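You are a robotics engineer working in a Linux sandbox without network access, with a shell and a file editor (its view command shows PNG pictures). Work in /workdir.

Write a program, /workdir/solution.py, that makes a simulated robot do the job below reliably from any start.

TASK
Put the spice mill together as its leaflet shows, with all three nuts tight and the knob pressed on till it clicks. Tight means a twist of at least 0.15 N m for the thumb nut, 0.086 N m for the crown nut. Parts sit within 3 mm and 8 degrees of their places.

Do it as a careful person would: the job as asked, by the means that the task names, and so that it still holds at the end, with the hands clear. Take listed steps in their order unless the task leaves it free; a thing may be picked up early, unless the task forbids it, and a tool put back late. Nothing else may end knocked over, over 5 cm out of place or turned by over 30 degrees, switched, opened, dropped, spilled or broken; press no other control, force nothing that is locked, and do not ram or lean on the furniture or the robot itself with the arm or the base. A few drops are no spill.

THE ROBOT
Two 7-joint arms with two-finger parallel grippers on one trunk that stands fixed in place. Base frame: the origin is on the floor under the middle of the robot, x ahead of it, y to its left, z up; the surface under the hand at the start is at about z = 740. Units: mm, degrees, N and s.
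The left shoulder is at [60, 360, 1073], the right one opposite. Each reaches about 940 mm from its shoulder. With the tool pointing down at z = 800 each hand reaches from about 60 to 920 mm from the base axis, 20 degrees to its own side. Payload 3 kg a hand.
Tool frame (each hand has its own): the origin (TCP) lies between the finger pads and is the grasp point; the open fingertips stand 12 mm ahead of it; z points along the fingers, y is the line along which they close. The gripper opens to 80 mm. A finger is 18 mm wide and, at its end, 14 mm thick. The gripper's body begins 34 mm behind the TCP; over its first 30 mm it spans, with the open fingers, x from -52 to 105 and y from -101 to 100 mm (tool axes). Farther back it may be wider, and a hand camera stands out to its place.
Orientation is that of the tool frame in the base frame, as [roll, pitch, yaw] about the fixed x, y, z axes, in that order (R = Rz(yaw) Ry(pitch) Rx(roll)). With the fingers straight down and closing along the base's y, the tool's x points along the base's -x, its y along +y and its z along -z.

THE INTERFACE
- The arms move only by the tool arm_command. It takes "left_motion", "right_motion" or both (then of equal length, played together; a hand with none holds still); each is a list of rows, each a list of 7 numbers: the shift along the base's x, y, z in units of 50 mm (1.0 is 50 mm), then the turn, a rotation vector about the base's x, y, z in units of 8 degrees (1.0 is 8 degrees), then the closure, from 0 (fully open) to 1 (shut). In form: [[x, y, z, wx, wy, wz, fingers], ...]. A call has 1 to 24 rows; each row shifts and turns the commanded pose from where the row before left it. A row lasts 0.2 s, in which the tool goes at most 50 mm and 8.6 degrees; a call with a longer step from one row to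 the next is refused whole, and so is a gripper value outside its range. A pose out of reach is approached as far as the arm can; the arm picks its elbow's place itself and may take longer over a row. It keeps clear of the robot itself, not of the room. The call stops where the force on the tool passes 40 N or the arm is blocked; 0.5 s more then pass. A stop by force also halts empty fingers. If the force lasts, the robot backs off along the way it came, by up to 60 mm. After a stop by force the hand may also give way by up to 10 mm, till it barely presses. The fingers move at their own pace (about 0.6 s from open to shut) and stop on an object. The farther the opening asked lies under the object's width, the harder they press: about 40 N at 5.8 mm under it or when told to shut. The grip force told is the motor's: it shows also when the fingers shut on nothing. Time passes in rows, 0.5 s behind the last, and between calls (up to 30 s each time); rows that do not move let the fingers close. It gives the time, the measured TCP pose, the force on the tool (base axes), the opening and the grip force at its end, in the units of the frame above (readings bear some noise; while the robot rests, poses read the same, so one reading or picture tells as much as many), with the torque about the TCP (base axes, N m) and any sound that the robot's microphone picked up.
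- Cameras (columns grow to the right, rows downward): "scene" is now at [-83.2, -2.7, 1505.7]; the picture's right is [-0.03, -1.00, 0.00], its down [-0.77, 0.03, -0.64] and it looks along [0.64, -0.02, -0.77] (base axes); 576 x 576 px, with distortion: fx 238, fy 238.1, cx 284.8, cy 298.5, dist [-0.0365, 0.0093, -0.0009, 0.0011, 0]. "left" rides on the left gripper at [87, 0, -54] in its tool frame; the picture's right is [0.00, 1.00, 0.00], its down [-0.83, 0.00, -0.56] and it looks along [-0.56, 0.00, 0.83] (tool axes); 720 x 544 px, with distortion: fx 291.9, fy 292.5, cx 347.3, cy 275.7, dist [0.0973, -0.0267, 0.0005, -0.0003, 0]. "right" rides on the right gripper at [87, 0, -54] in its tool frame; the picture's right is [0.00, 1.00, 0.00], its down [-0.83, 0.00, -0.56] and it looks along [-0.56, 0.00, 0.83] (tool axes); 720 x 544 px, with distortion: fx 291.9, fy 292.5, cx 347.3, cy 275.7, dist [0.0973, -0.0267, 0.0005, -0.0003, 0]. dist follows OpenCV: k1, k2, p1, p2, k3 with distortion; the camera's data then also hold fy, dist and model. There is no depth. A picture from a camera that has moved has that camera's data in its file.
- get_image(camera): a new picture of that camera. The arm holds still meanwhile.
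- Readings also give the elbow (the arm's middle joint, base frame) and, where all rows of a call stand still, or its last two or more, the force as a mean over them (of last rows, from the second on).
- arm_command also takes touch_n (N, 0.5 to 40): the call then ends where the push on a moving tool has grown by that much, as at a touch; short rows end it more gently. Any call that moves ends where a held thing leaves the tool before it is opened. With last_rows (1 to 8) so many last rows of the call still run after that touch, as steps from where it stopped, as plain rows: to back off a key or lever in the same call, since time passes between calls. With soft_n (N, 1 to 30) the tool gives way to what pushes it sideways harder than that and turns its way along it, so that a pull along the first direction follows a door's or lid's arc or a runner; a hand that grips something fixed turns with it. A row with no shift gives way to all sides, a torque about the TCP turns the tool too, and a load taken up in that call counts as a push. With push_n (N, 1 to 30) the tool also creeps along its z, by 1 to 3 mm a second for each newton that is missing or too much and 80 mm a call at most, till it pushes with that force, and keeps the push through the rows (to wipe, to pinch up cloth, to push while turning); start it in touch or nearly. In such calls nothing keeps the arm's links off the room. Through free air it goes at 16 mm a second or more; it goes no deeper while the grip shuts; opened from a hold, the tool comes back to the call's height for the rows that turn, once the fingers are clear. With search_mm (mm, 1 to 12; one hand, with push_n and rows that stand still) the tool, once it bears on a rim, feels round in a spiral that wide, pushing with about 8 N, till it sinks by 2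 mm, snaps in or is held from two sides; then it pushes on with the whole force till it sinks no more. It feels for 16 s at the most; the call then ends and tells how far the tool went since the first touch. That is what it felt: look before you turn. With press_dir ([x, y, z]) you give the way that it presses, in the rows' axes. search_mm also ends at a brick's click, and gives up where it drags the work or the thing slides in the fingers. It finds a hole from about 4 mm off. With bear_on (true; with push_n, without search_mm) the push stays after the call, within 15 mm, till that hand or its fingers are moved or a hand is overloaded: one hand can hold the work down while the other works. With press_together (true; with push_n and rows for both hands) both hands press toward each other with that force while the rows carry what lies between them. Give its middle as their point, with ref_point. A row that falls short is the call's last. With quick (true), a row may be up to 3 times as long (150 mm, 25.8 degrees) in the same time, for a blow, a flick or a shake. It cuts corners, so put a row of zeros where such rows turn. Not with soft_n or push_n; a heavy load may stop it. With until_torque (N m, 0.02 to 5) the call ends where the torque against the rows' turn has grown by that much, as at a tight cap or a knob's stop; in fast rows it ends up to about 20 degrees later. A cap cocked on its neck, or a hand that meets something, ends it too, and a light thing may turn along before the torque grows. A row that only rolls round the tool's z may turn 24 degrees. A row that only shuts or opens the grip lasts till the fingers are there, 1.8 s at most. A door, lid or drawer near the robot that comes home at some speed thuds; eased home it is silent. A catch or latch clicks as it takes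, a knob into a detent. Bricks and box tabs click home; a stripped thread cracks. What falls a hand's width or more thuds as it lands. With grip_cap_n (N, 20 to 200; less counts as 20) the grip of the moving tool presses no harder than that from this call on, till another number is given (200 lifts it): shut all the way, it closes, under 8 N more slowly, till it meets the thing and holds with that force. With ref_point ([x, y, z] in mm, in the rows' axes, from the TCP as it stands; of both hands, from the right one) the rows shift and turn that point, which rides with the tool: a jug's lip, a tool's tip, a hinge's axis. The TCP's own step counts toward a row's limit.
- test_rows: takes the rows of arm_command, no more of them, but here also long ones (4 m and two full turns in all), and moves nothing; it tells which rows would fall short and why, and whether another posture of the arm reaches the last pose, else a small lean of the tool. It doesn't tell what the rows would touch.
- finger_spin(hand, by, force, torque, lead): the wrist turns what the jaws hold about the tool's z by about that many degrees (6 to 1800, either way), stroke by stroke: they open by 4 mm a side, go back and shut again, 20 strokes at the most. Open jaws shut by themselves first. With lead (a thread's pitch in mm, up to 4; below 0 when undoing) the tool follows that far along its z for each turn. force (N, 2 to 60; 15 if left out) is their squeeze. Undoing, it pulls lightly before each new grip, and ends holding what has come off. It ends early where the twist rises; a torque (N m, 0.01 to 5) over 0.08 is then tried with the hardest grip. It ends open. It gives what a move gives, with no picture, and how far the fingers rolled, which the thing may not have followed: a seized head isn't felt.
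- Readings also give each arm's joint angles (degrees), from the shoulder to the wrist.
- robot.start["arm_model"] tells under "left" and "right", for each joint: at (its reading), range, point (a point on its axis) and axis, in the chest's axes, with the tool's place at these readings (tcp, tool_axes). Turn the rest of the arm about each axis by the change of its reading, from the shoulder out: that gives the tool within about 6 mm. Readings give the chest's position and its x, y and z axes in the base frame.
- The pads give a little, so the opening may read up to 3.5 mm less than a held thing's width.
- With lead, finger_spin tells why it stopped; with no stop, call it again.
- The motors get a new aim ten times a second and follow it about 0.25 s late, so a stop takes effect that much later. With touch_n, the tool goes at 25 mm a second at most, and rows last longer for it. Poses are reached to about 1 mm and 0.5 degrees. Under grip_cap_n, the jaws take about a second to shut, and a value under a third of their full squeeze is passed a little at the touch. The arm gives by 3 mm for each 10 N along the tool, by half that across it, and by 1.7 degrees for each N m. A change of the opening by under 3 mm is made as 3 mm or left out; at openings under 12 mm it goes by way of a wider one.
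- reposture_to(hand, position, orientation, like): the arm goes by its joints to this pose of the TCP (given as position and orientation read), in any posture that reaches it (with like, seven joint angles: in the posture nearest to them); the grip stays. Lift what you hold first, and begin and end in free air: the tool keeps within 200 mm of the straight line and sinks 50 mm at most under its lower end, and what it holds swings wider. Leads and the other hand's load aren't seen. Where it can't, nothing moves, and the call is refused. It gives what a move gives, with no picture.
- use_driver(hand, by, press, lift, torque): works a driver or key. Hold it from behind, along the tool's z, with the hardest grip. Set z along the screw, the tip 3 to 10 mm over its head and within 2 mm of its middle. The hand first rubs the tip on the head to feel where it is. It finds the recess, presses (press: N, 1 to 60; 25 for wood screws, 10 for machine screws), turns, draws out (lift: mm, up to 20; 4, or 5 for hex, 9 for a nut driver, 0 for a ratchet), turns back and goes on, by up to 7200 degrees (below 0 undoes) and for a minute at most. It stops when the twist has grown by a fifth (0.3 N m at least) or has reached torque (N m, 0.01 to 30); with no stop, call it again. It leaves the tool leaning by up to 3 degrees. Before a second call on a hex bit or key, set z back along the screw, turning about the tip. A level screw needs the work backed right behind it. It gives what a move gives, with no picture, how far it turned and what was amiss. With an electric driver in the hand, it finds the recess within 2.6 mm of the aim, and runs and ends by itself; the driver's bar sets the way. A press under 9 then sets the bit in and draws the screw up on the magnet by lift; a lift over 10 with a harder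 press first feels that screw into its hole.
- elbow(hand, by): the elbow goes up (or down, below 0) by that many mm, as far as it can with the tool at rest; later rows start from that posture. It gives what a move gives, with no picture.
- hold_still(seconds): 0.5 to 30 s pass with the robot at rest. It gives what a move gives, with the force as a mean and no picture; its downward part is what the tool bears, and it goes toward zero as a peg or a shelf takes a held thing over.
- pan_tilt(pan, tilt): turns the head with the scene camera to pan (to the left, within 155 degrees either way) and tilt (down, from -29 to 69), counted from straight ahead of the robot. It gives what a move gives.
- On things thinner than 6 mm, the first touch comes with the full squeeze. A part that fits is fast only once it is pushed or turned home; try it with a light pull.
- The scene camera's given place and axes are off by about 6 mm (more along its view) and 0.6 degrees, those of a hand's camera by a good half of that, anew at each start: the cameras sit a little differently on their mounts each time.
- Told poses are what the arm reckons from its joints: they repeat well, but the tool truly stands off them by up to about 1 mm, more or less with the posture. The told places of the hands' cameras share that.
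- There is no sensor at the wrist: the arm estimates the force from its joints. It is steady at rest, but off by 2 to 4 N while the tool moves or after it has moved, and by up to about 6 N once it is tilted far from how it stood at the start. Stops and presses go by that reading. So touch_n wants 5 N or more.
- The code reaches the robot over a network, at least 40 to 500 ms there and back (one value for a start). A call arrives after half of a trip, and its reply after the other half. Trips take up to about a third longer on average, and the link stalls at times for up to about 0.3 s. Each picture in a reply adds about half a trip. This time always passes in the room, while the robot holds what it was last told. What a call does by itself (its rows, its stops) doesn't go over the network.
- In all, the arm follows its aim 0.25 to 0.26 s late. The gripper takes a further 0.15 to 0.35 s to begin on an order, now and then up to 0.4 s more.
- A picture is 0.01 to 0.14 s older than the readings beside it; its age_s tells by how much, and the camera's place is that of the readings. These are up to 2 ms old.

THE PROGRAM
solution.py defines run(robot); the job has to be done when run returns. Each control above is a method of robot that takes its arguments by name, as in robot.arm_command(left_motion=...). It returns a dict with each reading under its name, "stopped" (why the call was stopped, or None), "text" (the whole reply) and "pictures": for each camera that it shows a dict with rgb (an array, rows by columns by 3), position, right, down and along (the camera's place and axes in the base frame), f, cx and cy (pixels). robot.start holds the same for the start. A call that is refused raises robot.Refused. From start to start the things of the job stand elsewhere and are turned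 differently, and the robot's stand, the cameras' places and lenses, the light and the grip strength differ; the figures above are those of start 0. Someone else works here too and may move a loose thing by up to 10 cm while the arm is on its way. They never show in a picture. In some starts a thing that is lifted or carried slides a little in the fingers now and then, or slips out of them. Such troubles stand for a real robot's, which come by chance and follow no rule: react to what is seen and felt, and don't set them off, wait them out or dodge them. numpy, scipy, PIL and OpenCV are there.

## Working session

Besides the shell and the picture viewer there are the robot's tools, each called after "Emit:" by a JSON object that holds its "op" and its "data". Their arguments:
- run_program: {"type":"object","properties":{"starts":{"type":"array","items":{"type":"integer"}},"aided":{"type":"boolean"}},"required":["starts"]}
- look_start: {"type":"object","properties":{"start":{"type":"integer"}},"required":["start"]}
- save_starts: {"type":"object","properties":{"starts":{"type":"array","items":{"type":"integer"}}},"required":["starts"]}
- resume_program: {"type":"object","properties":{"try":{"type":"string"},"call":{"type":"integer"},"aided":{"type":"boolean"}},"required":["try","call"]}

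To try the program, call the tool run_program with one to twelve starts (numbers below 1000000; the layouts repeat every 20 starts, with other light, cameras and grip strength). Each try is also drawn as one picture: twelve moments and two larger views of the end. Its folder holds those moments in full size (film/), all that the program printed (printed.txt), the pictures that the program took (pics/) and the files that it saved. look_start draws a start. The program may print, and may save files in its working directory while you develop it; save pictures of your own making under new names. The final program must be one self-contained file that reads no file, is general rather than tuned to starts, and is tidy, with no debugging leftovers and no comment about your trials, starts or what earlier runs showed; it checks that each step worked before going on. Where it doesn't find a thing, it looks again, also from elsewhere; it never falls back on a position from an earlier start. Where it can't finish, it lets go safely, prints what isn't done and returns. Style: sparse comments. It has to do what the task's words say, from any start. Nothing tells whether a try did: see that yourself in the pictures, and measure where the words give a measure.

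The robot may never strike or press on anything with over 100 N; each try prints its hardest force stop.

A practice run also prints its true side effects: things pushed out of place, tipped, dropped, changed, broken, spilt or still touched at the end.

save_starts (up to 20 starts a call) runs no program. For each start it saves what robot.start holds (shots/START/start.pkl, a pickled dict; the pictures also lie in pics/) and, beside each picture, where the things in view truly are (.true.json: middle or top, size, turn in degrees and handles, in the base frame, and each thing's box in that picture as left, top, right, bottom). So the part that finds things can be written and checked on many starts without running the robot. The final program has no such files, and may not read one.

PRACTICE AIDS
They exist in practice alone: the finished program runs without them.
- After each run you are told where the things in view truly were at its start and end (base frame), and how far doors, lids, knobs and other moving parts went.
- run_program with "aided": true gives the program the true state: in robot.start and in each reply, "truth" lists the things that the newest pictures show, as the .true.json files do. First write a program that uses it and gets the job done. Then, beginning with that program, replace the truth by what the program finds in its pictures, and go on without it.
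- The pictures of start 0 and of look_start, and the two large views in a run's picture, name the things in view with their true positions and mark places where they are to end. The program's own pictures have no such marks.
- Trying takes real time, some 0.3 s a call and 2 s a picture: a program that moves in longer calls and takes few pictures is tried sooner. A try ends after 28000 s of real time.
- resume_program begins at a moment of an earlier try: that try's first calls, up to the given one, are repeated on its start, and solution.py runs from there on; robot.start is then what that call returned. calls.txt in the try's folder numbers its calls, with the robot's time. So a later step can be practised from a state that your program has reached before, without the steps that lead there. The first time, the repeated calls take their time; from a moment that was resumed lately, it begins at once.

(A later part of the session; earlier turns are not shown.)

```bash
cd /workdir && cat src/dev.py src/exlib.py; ls runs | tail -20; cat runs/026_start4/log.txt; cat runs/026_start0/log.txt
```

```text
# ---------------- dev tail
import pickle, time, os
np.set_printoptions(precision=2, suppress=True, linewidth=200)
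NAMES = {'spice mill box': 'box', 'mill drawer': 'drawer', 'mill spindle': 'spindle', 'cone burr': 'cone', 'ring burr': 'ring', 'brass spacer': 'spacer', 'mill hopper': 'hopper', 'nylon washer': 'washer', 'copper collar': 'collar', 'mill crank': 'crank', 'thumb nut': 'thumb nut', 'crown nut': 'crown nut', 'crank knob': 'knob', 'spindle block': 'block'}
def true_pose(t):
    n = NAMES[t['name']]; x, y, z = t['centre']; a = t['yaw']
    if n == 'drawer': return standing(x, y, a) @ shift(0, -35.5, 0)
    if n == 'crank': return standing(x, y, a) @ shift(-36, 0, 0)
    if n == 'hopper': return standing(x, y, a - 45)
    if n == 'spindle': return standing(x, y, a, 6)
    if n == 'knob' and t['tilt'] > 45: return standing(x, y, a, 13) @ turn(y=-90) @ shift(z=-17)
    return standing(x, y, a)
def truths(things):
    return [(NAMES[t['name']], true_pose(t)) for t in things if t['name'] in NAMES]
def overlay(view, shape, pose, size=300, text=''):
    e = view.edges(shape, pose); allp = view.pixels(apply(pose, shape.skin))
    uv = view.pixels(apply(pose, e[:, :3])) if len(e) else np.zeros((0, 2))
    mid = (allp.min(0) + allp.max(0)) / 2; half = min(max((allp.max(0) - allp.min(0)).max() / 2 + 14, 30), 330); s = size / 2 / half
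    M = np.array([[-s, 0, size / 2 + s * mid[0]], [0, -s, size / 2 + s * mid[1]]])
    a = cv2.warpAffine(np.ascontiguousarray(view.picture['rgb'][..., ::-1]), M, (size, size), flags=cv2.INTER_CUBIC)
    a = np.clip((a / 255.) ** .8 * 255, 0, 255).astype(np.uint8)
    for u in uv @ M[:, :2].T + M[:, 2]: cv2.circle(a, (int(round(u[0])), int(round(u[1]))), 1, (255, 255, 0), -1)
    cv2.putText(a, text, (3, 14), 0, .45, (0, 255, 255), 1)
    return a
def sheet(ims, cols=5):
    ims = list(ims)
    while len(ims) % cols: ims.append(ims[0] * 0)
    return np.vstack([np.hstack(ims[i:i + cols]) for i in range(0, len(ims), cols)])
def fmt(p): return f'[{p[0,3]:.2f} {p[1,3]:.2f} {p[2,3]-TABLE:.2f} yaw {yaw_of(p):.2f} tilt {tilt_of(p):.2f}]'
def state(arm, tag=''):
    print(f'  {tag} t={arm.reading["time_s"]} {arm.side} p={spot(arm.pose)-[0,0,TABLE]} err={spot(arm.pose)-spot(arm.aim)} rot={rotation_between(arm.aim,arm.pose)} F={arm.force} T={arm.torque} w={arm.width} gf={arm.reading[arm.side+"_grip_force"]} stop={arm.stopped}', extra(arm.reading))
def extra(r):
    return [l for l in r['text'].split('\n') if not l.startswith(('left_', 'right_', 'time_s', 'chest', 'head pan')) and 'joints allow' not in l and l != r['stopped']]
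IMS = []; LOG = open('log.txt', 'w', buffering=1); TRUTH = {}
def log(*a): print(*a, file=LOG)
def show(view, shape, pose, text=''):
    IMS.append(overlay(view, shape, pose, size=220, text=f'{len(IMS)} {text}')); n = (len(IMS) - 1) // 40
    cv2.imwrite(f'sheet{n}.jpg', sheet(IMS[40 * n:], 8))
def note(self, tag, thing, views, pose, support, was=None):
    was = thing.pose if was is None else was; err = ''
    ts = [t for t in self.robot.truth if NAMES.get(t['name']) == thing.name]
    if ts:
        c = apply(pose, thing.shape.middle); t = min(ts, key=lambda t: norm(c - t['centre'])); err = f'ERR {(c - t["centre"]).round(1)} true yaw {t["yaw"]} tilt {t["tilt"]}'
    log(f'#{len(IMS)} c{self.robot.n} {tag} {thing.name} {fmt(pose)} d={spot(pose) - spot(was)} r={rotation_between(was, pose)} s={support:.2f} {err}')
    if tag != 'spotted' or support < .5: show(views[-1], thing.shape, pose, f'{tag} {thing.name} {support:.2f}')
def trace(self, arm, tag):
    log(f'  c{self.robot.n} {tag} | t={arm.reading["time_s"]} {arm.side} p={(spot(arm.pose)-[0,0,TABLE]).round(1)} F={arm.force} w={arm.width}', (arm.stopped or '')[:70], [l[:150] for l in extra(arm.reading) if not l.startswith('stops so')] or '')
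def note_step(self, index, name):
    log(f'=== done {index} {name} call {self.robot.n} t={self.arms[0].reading["time_s"]}'); save(self, f'step{index}')
def note_trouble(self):
    import traceback; log('!!! TROUBLE', ' < '.join(f'{f.name}:{f.lineno}' for f in traceback.extract_tb(sys.exc_info()[2])[::-1]), sys.exc_info()[1])
    for a in self.arms: trace(self, a, 'state')
    if hasattr(self, 'patience'):
        self.patience -= 1
        if self.patience < 0: raise SystemExit('out of patience')
import sys
Bench.note, Bench.trace, Bench.note_step, Bench.note_trouble = note, trace, note_step, note_trouble
class Counter:
    def __init__(self, robot, n=0): self.robot, self.n, self.start, self.Refused, self.truth = robot, n, robot.start, robot.Refused, []
    def __getattr__(self, k):
        f = getattr(self.robot, k)
        def g(**a):
            self.n += 1; r = f(**a)
            if k == 'get_image': self.truth = r.get('truth') or []
            elif 'heard' in r['text'] or (r['stopped'] and 'as was asked' not in r['stopped']): log(f'  c{self.n} EVENT', (r['stopped'] or '')[:160], [l[:100] for l in extra(r)])
            return r
        return g
def save(b, name):
    d = dict(n=b.robot.n, things=[(t.name, t.pose, t.seat) for t in b.things], surveys=b.surveys, terrain=[(f.shape.heights, f.shape.low) for f in b.fixtures],
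             arms=[(a.mount, a.opening, a.aim, a.parked) for a in b.arms])
    pickle.dump(d, open(name + '.pkl', 'wb'))
def load(robot, path):
    d = pickle.load(open('/workdir/runs/' + path + '.pkl', 'rb')); b = Assembly(Counter(robot, d['n'])); b.calibrated = True; b.surveys = d['surveys']
    for n, p, s in d['things']: t = Thing(n, p); t.seat = s; b.things.append(t)
    for a, (m, o, aim, parked) in zip(b.arms, d['arms']): a.mount, a.opening, a.aim, a.parked = m, o, aim, parked
    for h, low in d['terrain']: b.fixtures.append(terrain(h, low))
    return b
def terrain(h, low):
    t = Terrain.__new__(Terrain); t.heights, t.low = h, low
    t.field = 4 * distance_transform_edt(h[..., None] <= np.arange(0, 320, 4.)) - 2; t.high = low + 4 * (np.array(t.field.shape) - 1)
    t.skin, t.radius, t.height, t.middle = np.zeros((0, 3)), np.inf, 0.0, low
    return Thing('clutter', standing(0, 0), t)
def run(robot):
    b = Assembly(Counter(robot)); b.patience = PATIENCE
    if LAST is not None: steps = list(b.steps())[:LAST]; b.steps = lambda: steps
    b.work()
PATIENCE, LAST = 4, None
022_start1
023_start1
024_start22
024_start23
024_start25
025_start20
025_start21
025_start22
025_start24
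025_start26
025_start27
025_start28
025_start29
025_start30
025_start31
025_start32
025_start33
026_start0
026_start4
026_start5
#0 c35 box box [604.77 -40.01 -0.13 yaw -2.88 tilt 0.01] d=[ 0.13 -0.05 -0.1 ] r=[ 0.  0. -0.] s=0.89 ERR [-0.2 -0.  -0.1] true yaw -3.0 tilt 0
#1 c35 spotted hopper [684.56 204.82 -0.09 yaw 0.10 tilt 0.00] d=[ 0.56  0.82 -0.09] r=[0.  0.  0.1] s=0.89 ERR [-0.4 -0.2 -0.1] true yaw -135.0 tilt 0
#1 c35 spotted crank [640.76 -211.75 0.05 yaw -14.48 tilt 0.00] d=[0.76 0.25 0.05] r=[ 0.    0.   -1.92] s=0.85 ERR [-0.4  0.2  0.1] true yaw -15.0 tilt 0
#1 c35 spotted ring [456.45 52.28 -0.42 yaw 149.52 tilt 0.00] d=[ 0.45  0.28 -0.42] r=[-0.  -0.   2.1] s=0.96 ERR [-0.5 -0.7 -0.4] true yaw -31.0 tilt 0
#1 c35 spotted collar [415.33 -176.54 -0.10 yaw 0.00 tilt 0.00] d=[-0.67 -0.54 -0.1 ] r=[-0.  0.  0.] s=0.88 ERR [-0.7 -0.5 -0.1] true yaw 126.0 tilt 0
#1 c35 spotted block [752.42 69.35 -0.05 yaw -2.27 tilt 0.00] d=[-1.58 -0.65 -0.05] r=[-0.    0.   -2.27] s=0.96 ERR [-0.6  0.3 -0. ] true yaw -92.0 tilt 0
#1 c35 spotted spindle [752.48 69.45 7.08 yaw -10.29 tilt 0.00] d=[0.06 0.1  1.13] r=[ 0.   -0.   -8.02] s=0.85 ERR [-0.5  0.5  0.6] true yaw -92.0 tilt 0
#1 c35 spotted drawer [505.94 -211.47 0.28 yaw -114.20 tilt 0.00] d=[-0.06  2.53  0.28] r=[-0.   -0.   -3.31] s=0.83 ERR [ 0.3 -1.   0. ] true yaw -114.0 tilt 0
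#1 c35 spotted washer [414.68 -312.42 0.07 yaw -0.00 tilt 0.00] d=[ 0.68 -0.42  0.07] r=[-0.  0. -0.] s=0.99 ERR [-0.3 -0.4  0.6] true yaw 54.0 tilt 0
#1 c35 spotted cone [534.73 138.83 -0.17 yaw -0.00 tilt 0.00] d=[ 0.73  0.83 -0.17] r=[-0.  0. -0.] s=0.97 ERR [ 0.  -0.2 -0.2] true yaw 101.0 tilt 0
#1 c35 spotted thumb nut [655.03 -410.05 -0.47 yaw -0.00 tilt 0.00] d=[ 1.03 -0.05 -0.47] r=[-0. -0. -0.] s=0.94 ERR [ 0.4 -0.  -0.5] true yaw 120.0 tilt 0
#1 c35 spotted thumb nut [654.27 -295.21 -0.47 yaw 0.00 tilt 0.00] d=[ 0.27 -1.21 -0.47] r=[-0. -0.  0.] s=0.97 ERR [ 0.6 -0.2 -0.5] true yaw 168.0 tilt 0
#1 c35 spotted spacer [440.01 232.18 0.20 yaw 0.00 tilt 0.00] d=[0.01 0.18 0.2 ] r=[ 0. -0.  0.] s=0.90 ERR [ 0.  -0.8  0.2] true yaw -26.0 tilt 0
#1 c35 spotted crown nut [782.33 -220.99 -0.17 yaw 0.00 tilt 0.00] d=[ 0.33  1.01 -0.17] r=[-0. -0.  0.] s=0.90 ERR [0.3 0.  0.3] true yaw -57.0 tilt 0
#1 c35 spotted knob [756.48 -326.97 13.12 yaw -76.34 tilt 90.00] d=[-2.78 -0.8   0.12] r=[ 0.    0.   -3.54] s=0.90 ERR [0.2 0.5 0.1] true yaw -74.0 tilt 90
#1 c40 box box [604.34 -39.80 -0.52 yaw -2.88 tilt 0.01] d=[-0.42  0.2  -0.39] r=[-0. -0.  0.] s=0.92 ERR [-0.7  0.2 -0.5] true yaw -3.0 tilt 0
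  c50 EVENT stopped in row 9 (right hand): the force on the tool passed its limit at 40 N (the readings are from after the stop); the commanded pose is now the measured one ['stops so far: 1, the hardest at 40 N']
!!! TROUBLE drag_box:1419 < place_box:1303 < insert_drawer:1598 < work:1802 the box did not slide
  c53 state | t=117.9 left p=[429.9 440.6 279.7] F=[ 0.  -0.7  0.8] w=79.9  
  c53 state | t=117.9 right p=[603.5 -39.  121.6] F=[ 0.5 -0.4  0.1] w=11.9  
#2 c90 box box [603.64 -39.61 -0.10 yaw -59.82 tilt 0.00] d=[-0.36  0.39 -0.1 ] r=[0.   0.   0.18] s=0.87 ERR [-0.4  0.4 -0.1] true yaw -60.0 tilt 0
#3 c90 spotted hopper [684.69 204.89 0.08 yaw 0.02 tilt 0.00] d=[0.69 0.89 0.08] r=[-0.    0.    0.02] s=0.87 ERR [-0.3 -0.1  0.1] true yaw -135.0 tilt 0
#3 c90 spotted crank [641.15 -211.98 -0.40 yaw -14.68 tilt 0.00] d=[-0.85  0.02 -0.4 ] r=[0.   0.   1.04] s=0.87 ERR [-0.  -0.1 -0.4] true yaw -15.0 tilt 0
#3 c90 spotted ring [456.41 52.24 -0.19 yaw 149.49 tilt 0.00] d=[ 0.41  0.24 -0.19] r=[-0.   -0.    2.06] s=0.96 ERR [-0.6 -0.8 -0.2] true yaw -31.0 tilt 0
#3 c90 spotted collar [415.52 -176.47 -0.36 yaw 0.00 tilt 0.00] d=[-0.48 -0.47 -0.36] r=[-0.  0.  0.] s=0.91 ERR [-0.5 -0.5 -0.4] true yaw 126.0 tilt 0
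#3 c90 spotted block [752.54 69.47 -0.29 yaw -2.27 tilt 0.00] d=[-1.46 -0.53 -0.29] r=[-0.    0.   -2.27] s=0.97 ERR [-0.5  0.5 -0.3] true yaw -92.0 tilt 0
#3 c90 spotted spindle [752.57 69.58 6.87 yaw -10.28 tilt 0.00] d=[0.03 0.11 1.16] r=[ 0.   -0.   -8.01] s=0.92 ERR [-0.4  0.6  0.4] true yaw -92.0 tilt 0
#3 c90 spotted drawer [506.03 -211.34 0.02 yaw -114.22 tilt 0.00] d=[-3.97  2.66  0.02] r=[-0.   -0.   -0.82] s=0.84 ERR [ 0.4 -0.9 -0.2] true yaw -114.0 tilt 0
#3 c90 spotted washer [414.48 -312.38 -0.09 yaw 0.00 tilt 0.00] d=[ 0.48 -0.38 -0.09] r=[-0.  0.  0.] s=1.00 ERR [-0.5 -0.4  0.4] true yaw 54.0 tilt 0
#3 c90 spotted cone [534.76 138.85 -0.07 yaw -0.00 tilt 0.00] d=[ 0.76  0.85 -0.07] r=[-0.  0. -0.] s=0.97 ERR [ 0.1 -0.2 -0.1] true yaw 101.0 tilt 0
#3 c90 spotted thumb nut [655.12 -410.35 -0.47 yaw 0.00 tilt 0.00] d=[ 1.12 -0.35 -0.47] r=[-0. -0.  0.] s=0.94 ERR [ 0.5 -0.3 -0.5] true yaw 120.0 tilt 0
#3 c90 spotted thumb nut [654.38 -295.29 -0.43 yaw 0.00 tilt 0.00] d=[ 0.38 -1.29 -0.43] r=[-0. -0.  0.] s=0.96 ERR [ 0.7 -0.3 -0.4] true yaw 168.0 tilt 0
#3 c90 spotted spacer [439.91 232.25 0.21 yaw -0.00 tilt 0.00] d=[-0.09  0.25  0.21] r=[-0.  0. -0.] s=0.88 ERR [-0.1 -0.7  0.2] true yaw -26.0 tilt 0
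#3 c90 spotted crown nut [782.30 -221.12 -0.16 yaw 0.00 tilt 0.00] d=[ 0.3   0.88 -0.16] r=[-0. -0.  0.] s=0.85 ERR [ 0.3 -0.1  0.3] true yaw -57.0 tilt 0
#3 c90 spotted knob [756.65 -327.19 13.05 yaw -75.52 tilt 90.00] d=[-2.6   0.98  0.05] r=[ 0.    0.   -3.59] s=0.92 ERR [0.4 0.3 0. ] true yaw -74.0 tilt 90
#3 c94 box box [603.69 -39.35 -0.45 yaw -59.84 tilt 0.00] d=[ 0.05  0.27 -0.35] r=[-0.   -0.   -0.02] s=0.93 ERR [-0.3  0.7 -0.4] true yaw -60.0 tilt 0
  c100 EVENT stopped in row 1 (right hand): the force on the tool passed its limit at 40 N (the readings are from after the stop); the commanded pose is now the measured one ['stops so far: 2, the hardest at 40 N']
  c102 EVENT stopped in row 2 (right hand): the force on the tool passed its limit at 40 N (the readings are from after the stop); the commanded pose is now the measured one ['stops so far: 3, the hardest at 40 N']
!!! TROUBLE drag_box:1419 < place_box:1303 < insert_drawer:1598 < work:1802 the box did not slide
  c105 state | t=224.2 left p=[429.7 439.4 280.4] F=[1.  0.8 0.4] w=79.9  
  c105 state | t=224.2 right p=[603.6 -39.4 122.6] F=[1.2 0.8 0. ] w=12.6  
#4 c142 box box [603.47 -39.42 -0.13 yaw -63.61 tilt 0.00] d=[-0.53  0.58 -0.13] r=[-0.    0.    1.39] s=0.88 ERR [-0.5 -0.4 -0.1] true yaw -64.0 tilt 0
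#5 c142 spotted hopper [684.44 205.05 -0.09 yaw 0.04 tilt 0.00] d=[ 0.44 -0.95 -0.09] r=[ 0.   -0.    0.04] s=0.87 ERR [-0.6  0.  -0.1] true yaw -135.0 tilt 0
#5 c142 spotted crank [640.81 -211.84 0.31 yaw -14.40 tilt 0.00] d=[0.81 0.16 0.31] r=[ 0.    0.   -1.84] s=0.86 ERR [-0.3  0.2  0.3] true yaw -15.0 tilt 0
#5 c142 spotted ring [456.38 52.30 -0.25 yaw 149.42 tilt 0.00] d=[ 0.38  0.3  -0.25] r=[-0. -0.  2.] s=0.95 ERR [-0.6 -0.7 -0.2] true yaw -31.0 tilt 0
#5 c142 spotted collar [415.45 -176.60 -0.38 yaw -0.00 tilt 0.00] d=[-0.55 -0.6  -0.38] r=[-0.  0. -0.] s=0.92 ERR [-0.5 -0.6 -0.4] true yaw 126.0 tilt 0
#5 c142 spotted block [752.46 69.44 -0.26 yaw -2.14 tilt 0.00] d=[-1.54 -0.56 -0.26] r=[-0.    0.   -2.14] s=0.98 ERR [-0.5  0.4 -0.3] true yaw -92.0 tilt 0
#5 c142 spotted spindle [752.64 69.56 6.80 yaw -10.16 tilt 0.00] d=[0.18 0.12 1.06] r=[ 0.   -0.   -8.02] s=0.90 ERR [-0.4  0.6  0.3] true yaw -92.0 tilt 0
#5 c142 spotted drawer [506.10 -211.37 0.20 yaw -114.19 tilt 0.00] d=[0.1  2.63 0.2 ] r=[-0.   -0.   -3.31] s=0.82 ERR [ 0.5 -0.9 -0.1] true yaw -114.0 tilt 0
#5 c142 spotted washer [414.56 -312.05 0.41 yaw -0.00 tilt 0.00] d=[ 0.56 -0.05  0.41] r=[-0.  0. -0.] s=0.98 ERR [-0.4 -0.   0.9] true yaw 54.0 tilt 0
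#5 c142 spotted cone [534.72 139.11 -0.14 yaw -0.00 tilt 0.00] d=[ 0.72  1.11 -0.14] r=[ 0.  0. -0.] s=0.96 ERR [ 0.   0.1 -0.1] true yaw 101.0 tilt 0
#5 c142 spotted thumb nut [654.34 -295.22 -0.61 yaw 0.00 tilt 0.00] d=[ 0.34 -1.22 -0.61] r=[-0. -0.  0.] s=0.95 ERR [ 0.7 -0.2 -0.6] true yaw 168.0 tilt 0
#5 c142 spotted thumb nut [654.86 -409.53 0.35 yaw 0.00 tilt 0.00] d=[-1.14  0.47  0.35] r=[-0. -0.  0.] s=0.97 ERR [0.2 0.5 0.3] true yaw 120.0 tilt 0
#5 c142 spotted spacer [439.98 232.51 0.16 yaw 0.00 tilt 0.00] d=[-0.02 -1.49  0.16] r=[-0. -0.  0.] s=0.87 ERR [-0.  -0.5  0.2] true yaw -26.0 tilt 0
#5 c142 spotted crown nut [782.18 -221.06 -0.14 yaw 0.00 tilt 0.00] d=[ 0.18  0.94 -0.14] r=[-0. -0.  0.] s=0.82 ERR [ 0.2 -0.1  0.4] true yaw -57.0 tilt 0
#5 c142 spotted knob [756.43 -326.99 12.98 yaw 104.72 tilt 90.00] d=[-2.82  1.18 -0.02] r=[-0.   -0.   -3.65] s=0.94 ERR [ 0.2  0.5 -0. ] true yaw -74.0 tilt 90
#5 c146 box box [603.35 -39.15 -0.50 yaw -63.63 tilt 0.00] d=[-0.12  0.27 -0.37] r=[-0.   -0.   -0.02] s=0.93 ERR [-0.7 -0.1 -0.5] true yaw -64.0 tilt 0
< truncated lines 167-187 >
... N (the readings are from after the stop); the commanded pose is now the measured one ['stops so far: 5, the hardest at 40 N']
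!!! TROUBLE drag_box:1419 < place_box:1303 < insert_drawer:1598 < work:1802 the box did not slide
  c211 state | t=446.6 left p=[429.3 439.7 279.8] F=[ 0.8 -1.4  0. ] w=79.9  
  c211 state | t=446.6 right p=[603.2 -34.4 122.6] F=[0.5 0.1 0.2] w=11.9  
#8 c248 box box [603.00 -34.14 -0.03 yaw -73.16 tilt 0.00] d=[-1.   -0.14 -0.03] r=[ 0.    0.   -0.66] s=0.87 ERR [-0.  -0.1 -0. ] true yaw -73.0 tilt 0
#9 c248 spotted hopper [684.90 204.90 -0.20 yaw 0.04 tilt 0.00] d=[ 0.9 -1.1 -0.2] r=[-0.    0.    0.04] s=0.91 ERR [-0.1 -0.1 -0.2] true yaw -135.0 tilt 0
#9 c248 spotted crank [640.85 -211.80 -0.08 yaw -14.76 tilt 0.00] d=[-1.15  0.2  -0.08] r=[0.   0.   0.95] s=0.81 ERR [-0.3  0.  -0.1] true yaw -15.0 tilt 0
#9 c248 spotted ring [456.32 52.19 -0.08 yaw 149.60 tilt 0.00] d=[ 0.32  0.19 -0.08] r=[-0.   -0.    2.18] s=0.94 ERR [-0.7 -0.8 -0.1] true yaw -31.0 tilt 0
#9 c248 spotted collar [415.37 -176.36 0.05 yaw 0.00 tilt 0.00] d=[-0.63 -0.36  0.05] r=[-0.  0.  0.] s=0.88 ERR [-0.6 -0.4  0.1] true yaw 126.0 tilt 0
#9 c248 spotted block [752.61 69.44 -0.27 yaw -2.14 tilt 0.00] d=[-1.39 -0.56 -0.27] r=[-0.   -0.   -2.14] s=0.96 ERR [-0.4  0.4 -0.3] true yaw -92.0 tilt 0
#9 c248 spotted spindle [752.79 69.63 6.74 yaw 1.86 tilt 0.00] d=[0.17 0.19 1.01] r=[0.   0.   3.99] s=0.87 ERR [-0.2  0.6  0.2] true yaw -92.0 tilt 0
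#9 c248 spotted drawer [506.05 -211.29 0.43 yaw -114.16 tilt 0.00] d=[0.05 2.71 0.43] r=[ 0.    0.   -3.28] s=0.83 ERR [ 0.4 -0.8  0.2] true yaw -114.0 tilt 0
#9 c248 spotted washer [414.64 -312.29 0.20 yaw 0.00 tilt 0.00] d=[ 0.64 -0.29  0.2 ] r=[-0.  0.  0.] s=1.00 ERR [-0.4 -0.3  0.7] true yaw 54.0 tilt 0
#9 c248 spotted cone [534.74 138.74 -0.11 yaw 0.00 tilt 0.00] d=[ 0.74  0.74 -0.11] r=[0. 0. 0.] s=0.98 ERR [ 0.  -0.3 -0.1] true yaw 101.0 tilt 0
#9 c248 spotted thumb nut [654.90 -410.02 -0.28 yaw -0.00 tilt 0.00] d=[ 0.9  -0.02 -0.28] r=[-0. -0. -0.] s=0.95 ERR [ 0.3 -0.  -0.3] true yaw 120.0 tilt 0
#9 c248 spotted thumb nut [654.08 -295.11 -0.20 yaw 0.00 tilt 0.00] d=[ 0.08 -1.11 -0.2 ] r=[-0. -0.  0.] s=0.97 ERR [ 0.4 -0.1 -0.2] true yaw 168.0 tilt 0
#9 c248 spotted spacer [440.00 232.42 0.02 yaw 0.00 tilt 0.00] d=[0.   0.42 0.02] r=[-0.  0.  0.] s=0.89 ERR [ 0.  -0.6  0. ] true yaw -26.0 tilt 0
#9 c248 spotted crown nut [781.97 -221.08 0.09 yaw 0.00 tilt 0.00] d=[-0.03  0.92  0.09] r=[-0. -0.  0.] s=0.86 ERR [-0.  -0.1  0.6] true yaw -57.0 tilt 0
#9 c248 spotted knob [756.30 -326.96 13.21 yaw 104.62 tilt 90.00] d=[-2.95 -0.79  0.21] r=[-0.   -0.   -3.74] s=0.89 ERR [0.1 0.5 0.2] true yaw -74.0 tilt 90
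#9 c252 box box [603.11 -33.76 -0.41 yaw -73.22 tilt 0.00] d=[ 0.12  0.38 -0.39] r=[-0.   -0.   -0.06] s=0.88 ERR [ 0.1  0.2 -0.4] true yaw -73.0 tilt 0
  c262 EVENT stopped in row 2 (right hand): the force on the tool passed its limit at 40 N (the readings are from after the stop); the commanded pose is now the measured one ['stops so far: 6, the hardest at 40 N']
!!! TROUBLE drag_box:1419 < place_box:1303 < insert_drawer:1598 < work:1802 the box did not slide
  c265 state | t=560.7 left p=[429.4 439.7 280. ] F=[3.  0.1 0.9] w=79.9  
  c265 state | t=560.7 right p=[612.5 -21.4 122.5] F=[ 0.1 -0.9 -2. ] w=12.6  
#0 c35 box box [638.20 -7.98 -0.66 yaw -90.32 tilt 0.01] d=[-0.17 -0.04  0.06] r=[ 0.    0.   -0.05] s=0.75 ERR [ 0.2 -1.  -0.7] true yaw -90.0 tilt 0
#1 c35 spotted hopper [684.89 254.74 -0.45 yaw -0.09 tilt 0.00] d=[ 0.89  0.74 -0.45] r=[ 0.    0.   -0.09] s=0.77 ERR [-0.1 -0.3 -0.4] true yaw -135.0 tilt 0
#1 c35 spotted crank [637.39 -180.72 -0.82 yaw -14.18 tilt 0.00] d=[-0.61 -0.72 -0.82] r=[0.   0.   1.53] s=0.86 ERR [ 0.3 -0.5 -0.8] true yaw -15.0 tilt 0
#1 c35 spotted ring [377.15 163.79 -0.62 yaw 57.64 tilt 0.00] d=[ 1.15 -0.21 -0.62] r=[0.   0.   2.35] s=0.82 ERR [ 0.1 -0.2 -0.6] true yaw -123.0 tilt 0
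#1 c35 spotted collar [467.46 -21.98 -0.51 yaw 0.00 tilt 0.00] d=[-0.54  0.02 -0.51] r=[0. 0. 0.] s=0.80 ERR [ 0.5 -1.  -0.5] true yaw -160.0 tilt 0
#1 c35 spotted block [581.74 189.29 -0.53 yaw 11.45 tilt 0.00] d=[-0.26 -0.71 -0.53] r=[ 0.   -0.   -1.42] s=0.95 ERR [-0.3 -0.7 -0.5] true yaw -78.0 tilt 0
#1 c35 spotted spindle [581.82 189.33 6.56 yaw 3.48 tilt 0.00] d=[0.08 0.04 1.08] r=[ 0.    0.   -7.96] s=0.86 ERR [-0.2 -0.7  0.1] true yaw -78.0 tilt 0
#1 c35 spotted drawer [441.69 -244.28 -0.33 yaw -95.99 tilt 0.00] d=[-0.31  1.72 -0.33] r=[ 0.    0.   -0.21] s=0.86 ERR [-0.  -1.  -0.6] true yaw -96.0 tilt 0
#1 c35 spotted washer [459.30 115.91 -0.00 yaw 0.00 tilt 0.00] d=[-0.7  -0.09 -0.  ] r=[0. 0. 0.] s=0.83 ERR [ 0.3 -1.1  0.5] true yaw -116.0 tilt 0
#1 c35 spotted cone [709.96 113.48 -0.03 yaw 0.00 tilt 0.00] d=[-0.04 -0.52 -0.03] r=[ 0. -0.  0.] s=0.71 ERR [ 0.3 -0.5 -0. ] true yaw 2.0 tilt 0
#1 c35 spotted thumb nut [746.31 -381.77 -0.84 yaw -0.00 tilt 0.00] d=[ 0.31  0.23 -0.84] r=[-0. -0. -0.] s=0.95 ERR [ 0.7 -0.8 -0.8] true yaw 179.0 tilt 0
#1 c35 spotted thumb nut [353.14 -258.63 -0.94 yaw -0.00 tilt 0.00] d=[-0.86 -0.63 -0.94] r=[-0.  0. -0.] s=0.83 ERR [-0.5 -0.6 -0.9] true yaw -119.0 tilt 0
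#1 c35 spotted spacer [505.01 92.46 -0.41 yaw -0.00 tilt 0.00] d=[-0.99  0.46 -0.41] r=[-0.  0. -0.] s=0.73 ERR [ 0.  -0.5 -0.4] true yaw 91.0 tilt 0
#1 c35 spotted crown nut [756.40 -162.14 -0.73 yaw 0.00 tilt 0.00] d=[ 0.4  -0.14 -0.73] r=[-0. -0.  0.] s=0.80 ERR [-0.6 -1.1 -0.2] true yaw -36.0 tilt 0
#1 c35 spotted knob [382.73 13.81 13.24 yaw -117.83 tilt 90.00] d=[ 1.23 -1.47  0.24] r=[ 0.   -0.    3.31] s=0.78 ERR [ 0.4 -0.   0.2] true yaw -136.0 tilt 90
#1 c40 box box [638.32 -8.00 -0.44 yaw -90.33 tilt 0.01] d=[ 0.12 -0.03  0.23] r=[ 0.   -0.   -0.01] s=0.85 ERR [ 0.3 -1.  -0.4] true yaw -90.0 tilt 0
#2 c57 box box [627.76 -67.45 -0.59 yaw -83.11 tilt 0.00] d=[ 1.26 -1.45 -0.15] r=[ 0.   -0.   -0.51] s=0.89 ERR [ 0.8 -0.4 -0.6] true yaw -83.0 tilt 0
#3 c61 found drawer [441.38 -244.09 0.35 yaw -95.79 tilt 0.00] d=[-0.31  0.18  0.67] r=[0.  0.  0.2] s=0.80 ERR [-0.3 -0.7  0.1] true yaw -96.0 tilt 0
#4 c71 held drawer [440.42 -243.39 -0.29 yaw -95.40 tilt 1.30] d=[-1.01  0.19 -0.64] r=[0.28 1.27 0.39] s=0.50 ERR [ 0.2  0.2 -1.3] true yaw -96.0 tilt 0
#5 c76 box box [627.85 -67.65 -0.81 yaw -83.08 tilt 0.00] d=[ 0.08 -0.2  -0.23] r=[ 0.   -0.    0.03] s=0.88 ERR [ 0.8 -0.6 -0.8] true yaw -83.0 tilt 0
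#6 c76 held drawer [460.22 -71.85 182.71 yaw -153.07 tilt 0.44] d=[0.16 0.47 0.49] r=[ 0.36 -0.17 -0.28] s=0.67 ERR [-10.8 -19.6  -0.6] true yaw -84.0 tilt 0
#7 c76 held drawer [452.01 -88.10 182.14 yaw -83.55 tilt 0.08] d=[-0.04 -0.11 -0.56] r=[ 0.02 -0.11 -0.16] s=0.66 ERR [ 0.3 -0.1 -1.2] true yaw -84.0 tilt 0
#8 c81 box box [627.85 -67.65 -0.81 yaw -83.08 tilt 0.00] d=[0. 0. 0.] r=[0. 0. 0.] s=0.00 ERR [ 0.8 -0.6 -0.8] true yaw -83.0 tilt 0
!!! TROUBLE find_box:1010 < insert_drawer:1611 < work:1802 the box is not where it was
  c81 state | t=150.5 left p=[429.3 439.1 280.5] F=[-2.1  1.   0.1] w=79.9  
  c81 state | t=150.5 right p=[486.4 -84.1  37.4] F=[-0.4  2.4 -0.1] w=58.0  
#9 c84 held drawer [441.32 -243.37 47.23 yaw -96.11 tilt 0.19] d=[0.09 0.32 0.24] r=[ 0.08  0.37 -0.12] s=0.13 ERR [ 9.7 -1.1 11.9] true yaw -96.0 tilt 37
!!! TROUBLE put_down:1195 < recover:1773 < work:1799 the drawer did not come down level
  c88 state | t=159.3 left p=[429.4 439.4 280.4] F=[-1.5  1.6 -0.1] w=79.9  
  c88 state | t=159.3 right p=[ 455.5 -244.1  110.1] F=[-0.4  0.7 -2. ] w=69.8  
#10 c123 box box [626.92 -67.51 -0.57 yaw -83.12 tilt 0.00] d=[-1.08  0.49 -0.57] r=[ 0.    0.   -0.62] s=0.74 ERR [-0.1 -0.5 -0.6] true yaw -83.0 tilt 0
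#11 c123 spotted hopper [684.97 254.67 -0.54 yaw -0.04 tilt 0.00] d=[ 0.97  0.67 -0.54] r=[ 0.    0.   -0.04] s=0.78 ERR [-0.  -0.3 -0.5] true yaw -135.0 tilt 0
#11 c123 spotted crank [637.68 -180.57 -1.35 yaw -14.68 tilt 0.00] d=[-0.32 -0.57 -1.35] r=[0.   0.   1.04] s=0.85 ERR [ 0.5 -0.7 -1.3] true yaw -15.0 tilt 0
#11 c123 spotted ring [377.00 163.91 -1.30 yaw 57.61 tilt 0.00] d=[ 1.   -0.09 -1.3 ] r=[ 0.   -0.    2.32] s=0.90 ERR [-0.  -0.1 -1.3] true yaw -123.0 tilt 0
#11 c123 spotted collar [467.02 -22.29 -0.59 yaw -0.00 tilt 0.00] d=[-0.98 -0.29 -0.59] r=[-0.  0. -0.] s=0.84 ERR [ 0.  -1.3 -0.6] true yaw -160.0 tilt 0
#11 c123 spotted block [581.75 189.30 -0.58 yaw 11.33 tilt 0.00] d=[-0.25 -0.7  -0.58] r=[ 0.    0.   -1.54] s=0.93 ERR [-0.3 -0.7 -0.6] true yaw -78.0 tilt 0
#11 c123 spotted spindle [581.70 189.24 6.34 yaw 3.34 tilt 0.00] d=[-0.04 -0.06  0.92] r=[ 0.   -0.   -7.99] s=0.86 ERR [-0.3 -0.8 -0.2] true yaw -78.0 tilt 0
#11 c123 spotted drawer [422.30 -241.63 -0.15 yaw -95.81 tilt 0.00] d=[ 0.3   2.37 -0.15] r=[ 0.   -0.   -0.03] s=0.82 ERR [ 0.6 -1.2 -0.4] true yaw -96.0 tilt 0
#11 c123 spotted washer [459.01 115.69 -0.19 yaw 0.00 tilt 0.00] d=[-0.99 -0.31 -0.19] r=[0. 0. 0.] s=0.77 ERR [ 0.  -1.3  0.3] true yaw -116.0 tilt 0
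#11 c123 spotted cone [710.28 113.57 -0.23 yaw 0.00 tilt 0.00] d=[ 0.28 -0.43 -0.23] r=[ 0. -0.  0.] s=0.69 ERR [ 0.6 -0.4 -0.2] true yaw 2.0 tilt 0
#11 c123 spotted thumb nut [745.96 -381.80 -0.40 yaw -0.00 tilt 0.00] d=[-0.04  0.2  -0.4 ] r=[-0. -0. -0.] s=0.97 ERR [ 0.3 -0.8 -0.4] true yaw 179.0 tilt 0
#11 c123 spotted thumb nut [353.54 -259.08 -0.83 yaw 0.00 tilt 0.00] d=[-0.46  0.92 -0.83] r=[-0.  0.  0.] s=0.82 ERR [-0.1 -1.1 -0.8] true yaw -119.0 tilt 0
#11 c123 spotted spacer [504.95 92.37 -0.82 yaw 0.00 tilt 0.00] d=[-1.05  0.37 -0.82] r=[-0.  0.  0.] s=0.72 ERR [-0.1 -0.6 -0.8] true yaw 91.0 tilt 0
#11 c123 spotted crown nut [756.43 -162.10 -0.24 yaw 0.00 tilt 0.00] d=[ 0.43  1.9  -0.24] r=[ 0. -0.  0.] s=0.73 ERR [-0.6 -1.1  0.3] true yaw -36.0 tilt 0
#11 c123 spotted knob [382.63 13.30 12.98 yaw 63.62 tilt 90.00] d=[-0.87 -1.98 -0.02] r=[-0.    0.    3.68] s=0.76 ERR [ 0.2 -0.5 -0. ] true yaw -136.0 tilt 90
#11 c127 found drawer [422.11 -241.43 0.25 yaw -95.61 tilt 0.00] d=[-0.19  0.2   0.4 ] r=[ 0.  -0.   0.2] s=0.78 ERR [ 0.4 -0.9  0. ] true yaw -96.0 tilt 0
#12 c137 held drawer [422.42 -241.69 -0.12 yaw -95.60 tilt 0.03] d=[ 0.33 -0.08 -0.38] r=[-0.03  0.    0.01] s=0.55 ERR [ 0.8 -0.1 -0.4] true yaw -95.0 tilt 0
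#13 c142 box box [627.48 -67.78 -0.79 yaw -83.11 tilt 0.00] d=[ 0.56 -0.27 -0.22] r=[ 0.   -0.    0.01] s=0.87 ERR [ 0.5 -0.8 -0.8] true yaw -83.0 tilt 0
#14 c142 held drawer [459.91 -74.48 182.88 yaw -152.89 tilt 0.20] d=[ 0.83 -1.59 -0.23] r=[-0.35 -0.2   0.02] s=0.67 ERR [ -9.9 -22.   -0.3] true yaw -83.0 tilt 0
#15 c142 held drawer [451.06 -88.24 182.22 yaw -83.19 tilt 0.24] d=[-0.04 -0.02 -0.46] r=[-0.09  0.05  0.12] s=0.63 ERR [ 0.4  0.  -1.1] true yaw -83.0 tilt 0
#16 c151 box box [627.48 -67.78 -0.79 yaw -83.11 tilt 0.00] d=[0. 0. 0.] r=[0. 0. 0.] s=0.00 ERR [ 0.5 -0.8 -0.8] true yaw -83.0 tilt 0
!!! TROUBLE find_box:1010 < insert_drawer:1611 < work:1802 the box is not where it was
  c151 state | t=266.0 left p=[429.  438.8 279.8] F=[-1.6 -0.1  0.1] w=79.9  
  c151 state | t=266.0 right p=[486.2 -84.   37.2] F=[ 0.1  1.4 -1.5] w=58.0  
#17 c154 held drawer [422.33 -240.59 46.44 yaw -95.68 tilt 1.63] d=[ 0.15  0.12 -0.77] r=[ 0.19  1.82 -0.07] s=0.13 ERR [10.2 -1.2 10.2] true yaw -95.0 tilt 38
!!! TROUBLE put_down:1195 < recover:1773 < work:1799 the drawer did not come down level
  c158 state | t=274.8 left p=[429.  438.8 279.8] F=[-1.6 -1.2  0.3] w=79.9  
  c158 state | t=274.8 right p=[ 437.6 -242.   110.8] F=[ 0.7  1.4 -1.2] w=69.8  
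#18 c193 box box [626.29 -67.59 -0.38 yaw -83.23 tilt 0.00] d=[ 0.29  0.41 -0.38] r=[ 0.    0.   -0.73] s=0.76 ERR [ 0.3 -0.6 -0.4] true yaw -83.0 tilt 0
#19 c193 spotted hopper [684.94 254.78 -0.43 yaw 0.02 tilt 0.00] d=[-1.06  0.78 -0.43] r=[0.   0.   0.02] s=0.77 ERR [-0.1 -0.2 -0.4] true yaw -135.0 tilt 0
#19 c193 spotted crank [637.63 -180.73 -1.28 yaw -14.78 tilt 0.00] d=[-0.37 -0.73 -1.28] r=[0.   0.   0.93] s=0.82 ERR [ 0.4 -0.9 -1.3] true yaw -15.0 tilt 0
#19 c193 spotted ring [377.16 163.67 -0.53 yaw 57.88 tilt 0.00] d=[ 1.16 -0.33 -0.53] r=[ 0.   -0.    2.59] s=0.83 ERR [ 0.2 -0.3 -0.5] true yaw -123.0 tilt 0
#19 c193 spotted collar [467.35 -21.98 -0.27 yaw 0.00 tilt 0.00] d=[-0.65  0.02 -0.27] r=[0. 0. 0.] s=0.80 ERR [ 0.4 -1.  -0.3] true yaw -160.0 tilt 0
#19 c193 spotted block [581.92 189.29 -0.38 yaw 11.45 tilt 0.00] d=[-0.08 -0.71 -0.38] r=[ 0.    0.   -1.41] s=0.95 ERR [-0.1 -0.7 -0.4] true yaw -78.0 tilt 0
#19 c193 spotted spindle [581.98 189.48 6.58 yaw 19.49 tilt 0.00] d=[0.06 0.19 0.96] r=[0.   0.   8.04] s=0.83 ERR [-0.  -0.5  0.1] true yaw -78.0 tilt 0
#19 c193 spotted drawer [405.59 -239.87 0.14 yaw -95.30 tilt 0.00] d=[-0.41  2.13  0.14] r=[ 0.   -0.   -2.03] s=0.71 ERR [-0.1 -1.1 -0.1] true yaw -95.0 tilt 0
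#19 c193 spotted washer [459.40 115.80 0.05 yaw 0.00 tilt 0.00] d=[-0.6  -0.2   0.05] r=[0. 0. 0.] s=0.78 ERR [ 0.4 -1.2  0.5] true yaw -116.0 tilt 0
#19 c193 spotted cone [710.32 113.45 -0.23 yaw 0.00 tilt 0.00] d=[ 0.32 -0.55 -0.23] r=[ 0. -0.  0.] s=0.72 ERR [ 0.6 -0.5 -0.2] true yaw 2.0 tilt 0
#19 c193 spotted thumb nut [746.10 -381.49 -0.26 yaw -0.00 tilt 0.00] d=[ 0.1   0.51 -0.26] r=[-0. -0. -0.] s=0.94 ERR [ 0.5 -0.5 -0.3] true yaw 179.0 tilt 0
#19 c193 spotted thumb nut [353.51 -258.95 -0.73 yaw 0.00 tilt 0.00] d=[-0.49 -0.95 -0.73] r=[-0.  0.  0.] s=0.77 ERR [-0.1 -0.9 -0.7] true yaw -119.0 tilt 0
#19 c193 spotted spacer [505.20 92.39 -0.57 yaw 0.00 tilt 0.00] d=[-0.8   0.39 -0.57] r=[-0.  0.  0.] s=0.70 ERR [ 0.2 -0.6 -0.6] true yaw 91.0 tilt 0
#19 c193 spotted crown nut [756.33 -161.99 -0.41 yaw 0.00 tilt 0.00] d=[ 0.33  2.01 -0.41] r=[ 0. -0.  0.] s=0.73 ERR [-0.7 -1.   0.1] true yaw -36.0 tilt 0
#19 c193 spotted knob [382.95 13.53 13.32 yaw 67.57 tilt 90.00] d=[ 1.45 -1.74  0.32] r=[-0.    0.    3.58] s=0.75 ERR [ 0.5 -0.2  0.3] true yaw -136.0 tilt 90
#19 c197 found drawer [405.43 -239.68 0.55 yaw -95.04 tilt 0.00] d=[-0.16  0.19  0.4 ] r=[0.   0.   0.25] s=0.79 ERR [-0.2 -0.8  0.3] true yaw -95.0 tilt 0
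#20 c207 held drawer [406.25 -239.68 -0.46 yaw -95.19 tilt 0.22] d=[ 0.82 -0.03 -1.  ] r=[-0.19 -0.1  -0.14] s=0.57 ERR [ 0.6  0.2 -0.6] true yaw -95.0 tilt 0
#21 c212 box box [626.88 -67.68 -0.57 yaw -83.22 tilt 0.00] d=[ 0.59 -0.09 -0.19] r=[ 0.   -0.    0.01] s=0.85 ERR [ 0.9 -0.7 -0.6] true yaw -83.0 tilt 0
#22 c212 held drawer [459.35 -72.41 183.02 yaw -153.31 tilt 0.12] d=[ 0.43 -0.63 -0.12] r=[0.28 0.09 0.03] s=0.63 ERR [-10.7 -20.1  -0.2] true yaw -83.0 tilt 0
#23 c212 held drawer [449.98 -88.24 183.24 yaw -83.52 tilt 0.40] d=[-0.49 -0.34 -0.4 ] r=[-0.2   0.35  0.03] s=0.65 ERR [-0.6 -0.2 -0.2] true yaw -83.0 tilt 0
#24 c221 box box [626.88 -67.68 -0.57 yaw -83.22 tilt 0.00] d=[0. 0. 0.] r=[0. 0. 0.] s=0.00 ERR [-3.1 -0.7 -0.6] true yaw -83.0 tilt 0
!!! TROUBLE find_box:1010 < insert_drawer:1611 < work:1802 the box is not where it was
  c221 state | t=385.3 left p=[429.4 440.  280. ] F=[-1.7  1.4 -0.1] w=79.9  
  c221 state | t=385.3 right p=[472.9 -86.   37.2] F=[ 0.3  1.7 -0.8] w=58.0 stopped in row 1 (right hand): the force on the tool changed by as muc 
```

```bash
cd /workdir && ls runs/026_start4 runs/026_start4/film; grep -n -E "EVENT|TROUBLE|box box|state" runs/026_start5/log.txt | cut -c1-190; sed -n 44,56p runs/026_start4/calls.txt | cut -c1-400; sed -n 96,104p runs/026_start4/calls.txt | cut -c1-300
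```

```text
runs/026_start4:
calls.txt
film
film.png
log.txt
pics
printed.txt
sheet0.jpg
solution.py

runs/026_start4/film:
00_0s.png
01_24s.png
02_47s.png
03_95s.png
04_117s.png
05_153s.png
06_199s.png
07_250s.png
08_310s.png
09_386s.png
10_468s.png
11_561s.png
1:#0 c35 box box [722.33 -3.73 -0.46 yaw 100.25 tilt 0.00] d=[-0.06  0.08  0.14] r=[0.   0.   0.04] s=0.77 ERR [ 0.3 -0.7 -0.5] true yaw 100.0 tilt 0
20:#4 c61 box box [722.65 -3.28 -0.45 yaw 100.14 tilt 0.01] d=[0.32 0.45 0.01] r=[ 0.    0.   -0.11] s=0.72 ERR [ 0.7 -0.3 -0.5] true yaw 100.0 tilt 0
21:  c68 EVENT stopped in row 6 (right hand): the force on the tool passed its limit at 40 N (the readings are from after the stop); the commanded pose is now the measured one ['stops so far
22:!!! TROUBLE drag_box:1419 < place_box:1303 < insert_drawer:1598 < work:1802 the box did not slide
23:  c71 state | t=147.6 left p=[429.9 440.3 280.3] F=[ 0.2 -0.1 -0.3] w=25.9  
24:  c71 state | t=147.6 right p=[704.7  -4.6 122.2] F=[-1.9  1.6  1.3] w=10.8  
25:#5 c111 box box [704.49 -2.45 -0.49 yaw 127.77 tilt 0.00] d=[ 0.49 -0.45 -0.49] r=[0.   0.   0.27] s=0.76 ERR [ 0.5 -0.5 -0.5] true yaw 128.0 tilt 0
40:#7 c116 box box [704.68 -2.06 -0.50 yaw 127.80 tilt 0.00] d=[ 0.18  0.39 -0.01] r=[-0.    0.    0.03] s=0.71 ERR [ 0.7 -0.1 -0.5] true yaw 128.0 tilt 0
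41:  c123 EVENT stopped in row 3 (right hand): the force on the tool passed its limit at 40 N (the readings are from after the stop); the commanded pose is now the measured one ['stops so fa
42:!!! TROUBLE drag_box:1419 < place_box:1303 < insert_drawer:1598 < work:1802 the box did not slide
43:  c126 state | t=261.5 left p=[430.3 440.3 279.8] F=[ 1.4 -0.1 -0.2] w=79.7  
44:  c126 state | t=261.5 right p=[706.3  -2.2 122.1] F=[-1.1 -1.3 -0.3] w=11.8  
45:#8 c163 box box [706.29 -3.18 -0.34 yaw 135.72 tilt 0.00] d=[ 0.29  0.82 -0.34] r=[ 0.   -0.    0.72] s=0.76 ERR [ 0.3 -1.2 -0.3] true yaw 136.0 tilt 0
60:#10 c167 box box [706.39 -2.56 -0.42 yaw 135.53 tilt 0.00] d=[ 0.1   0.62 -0.08] r=[ 0.    0.   -0.19] s=0.70 ERR [ 0.4 -0.6 -0.4] true yaw 136.0 tilt 0
61:  c177 EVENT stopped in row 9 (right hand): the force on the tool passed its limit at 40 N (the readings are from after the stop); the commanded pose is now the measured one ['stops so fa
62:!!! TROUBLE drag_box:1419 < place_box:1303 < insert_drawer:1598 < work:1802 the box did not slide
63:  c180 state | t=371.9 left p=[430.5 439.4 280. ] F=[0.9 0.2 0.2] w=79.7  
64:  c180 state | t=371.9 right p=[696.8  -3.1 122.3] F=[-3.1 -0.2  0. ] w=11.8  
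65:#11 c217 box box [697.28 -3.73 -0.36 yaw -172.41 tilt 0.00] d=[-0.72  0.27 -0.36] r=[0.   0.   0.09] s=0.78 ERR [ 0.3 -0.7 -0.4] true yaw -172.0 tilt 0
80:#12 c221 box box [697.33 -3.30 -0.45 yaw -172.60 tilt 0.00] d=[ 0.05  0.43 -0.09] r=[-0.    0.   -0.19] s=0.69 ERR [ 0.3 -0.3 -0.4] true yaw -172.0 tilt 0
81:  c231 EVENT stopped in row 5 (right hand): the force on the tool passed its limit at 40 N (the readings are from after the stop); the commanded pose is now the measured one ['stops so fa
82:!!! TROUBLE drag_box:1419 < place_box:1303 < insert_drawer:1598 < work:1802 the box did not slide
83:  c234 state | t=477.7 left p=[429.8 440.4 279.7] F=[ 1.2 -0.9 -0.8] w=79.7  
84:  c234 state | t=477.7 right p=[697.7  -5.3 122.8] F=[-1.3 -0.8  0.4] w=10.8  
85:#13 c271 box box [697.72 -5.59 -0.37 yaw -148.02 tilt 0.00] d=[-0.28  0.41 -0.37] r=[ 0.    0.   -0.52] s=0.80 ERR [-0.3 -0.6 -0.4] true yaw -148.0 tilt 0
100:#14 c275 box box [697.54 -5.30 -0.22 yaw -148.10 tilt 0.00] d=[-0.18  0.3   0.15] r=[-0.    0.   -0.08] s=0.77 ERR [-0.5 -0.3 -0.2] true yaw -148.0 tilt 0
101:  c285 EVENT stopped in row 7 (right hand): the force on the tool passed its limit at 40 N (the readings are from after the stop); the commanded pose is now the measured one ['stops so f
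102:!!! TROUBLE drag_box:1419 < place_box:1303 < insert_drawer:1598 < work:1802 the box did not slide
103:  c288 state | t=586.3 left p=[429.4 440.3 280.2] F=[ 1.3 -0.4 -0.7] w=79.7  
104:  c288 state | t=586.3 right p=[689.4  -5.  123. ] F=[-0.2  0.1  3.6] w=10.8  
44 100.8 s arm_command
45 101.9 s arm_command
46 103.1 s arm_command
47 104.4 s arm_command
48 110.2 s arm_command
49 111.1 s arm_command
50 113.7 s arm_command
51 115.6 s arm_command
52 116.6 s arm_command
53 117.9 s arm_command
54 119.1 s arm_command
55 120.1 s arm_command
56 121.4 s arm_command
96 205.9 s arm_command
97 207.1 s arm_command
98 208.2 s arm_command
99 209.7 s arm_command
100 211.1 s arm_command
101 218.6 s arm_command
102 219.7 s arm_command
103 221.9 s arm_command
104 222.8 s arm_command
```

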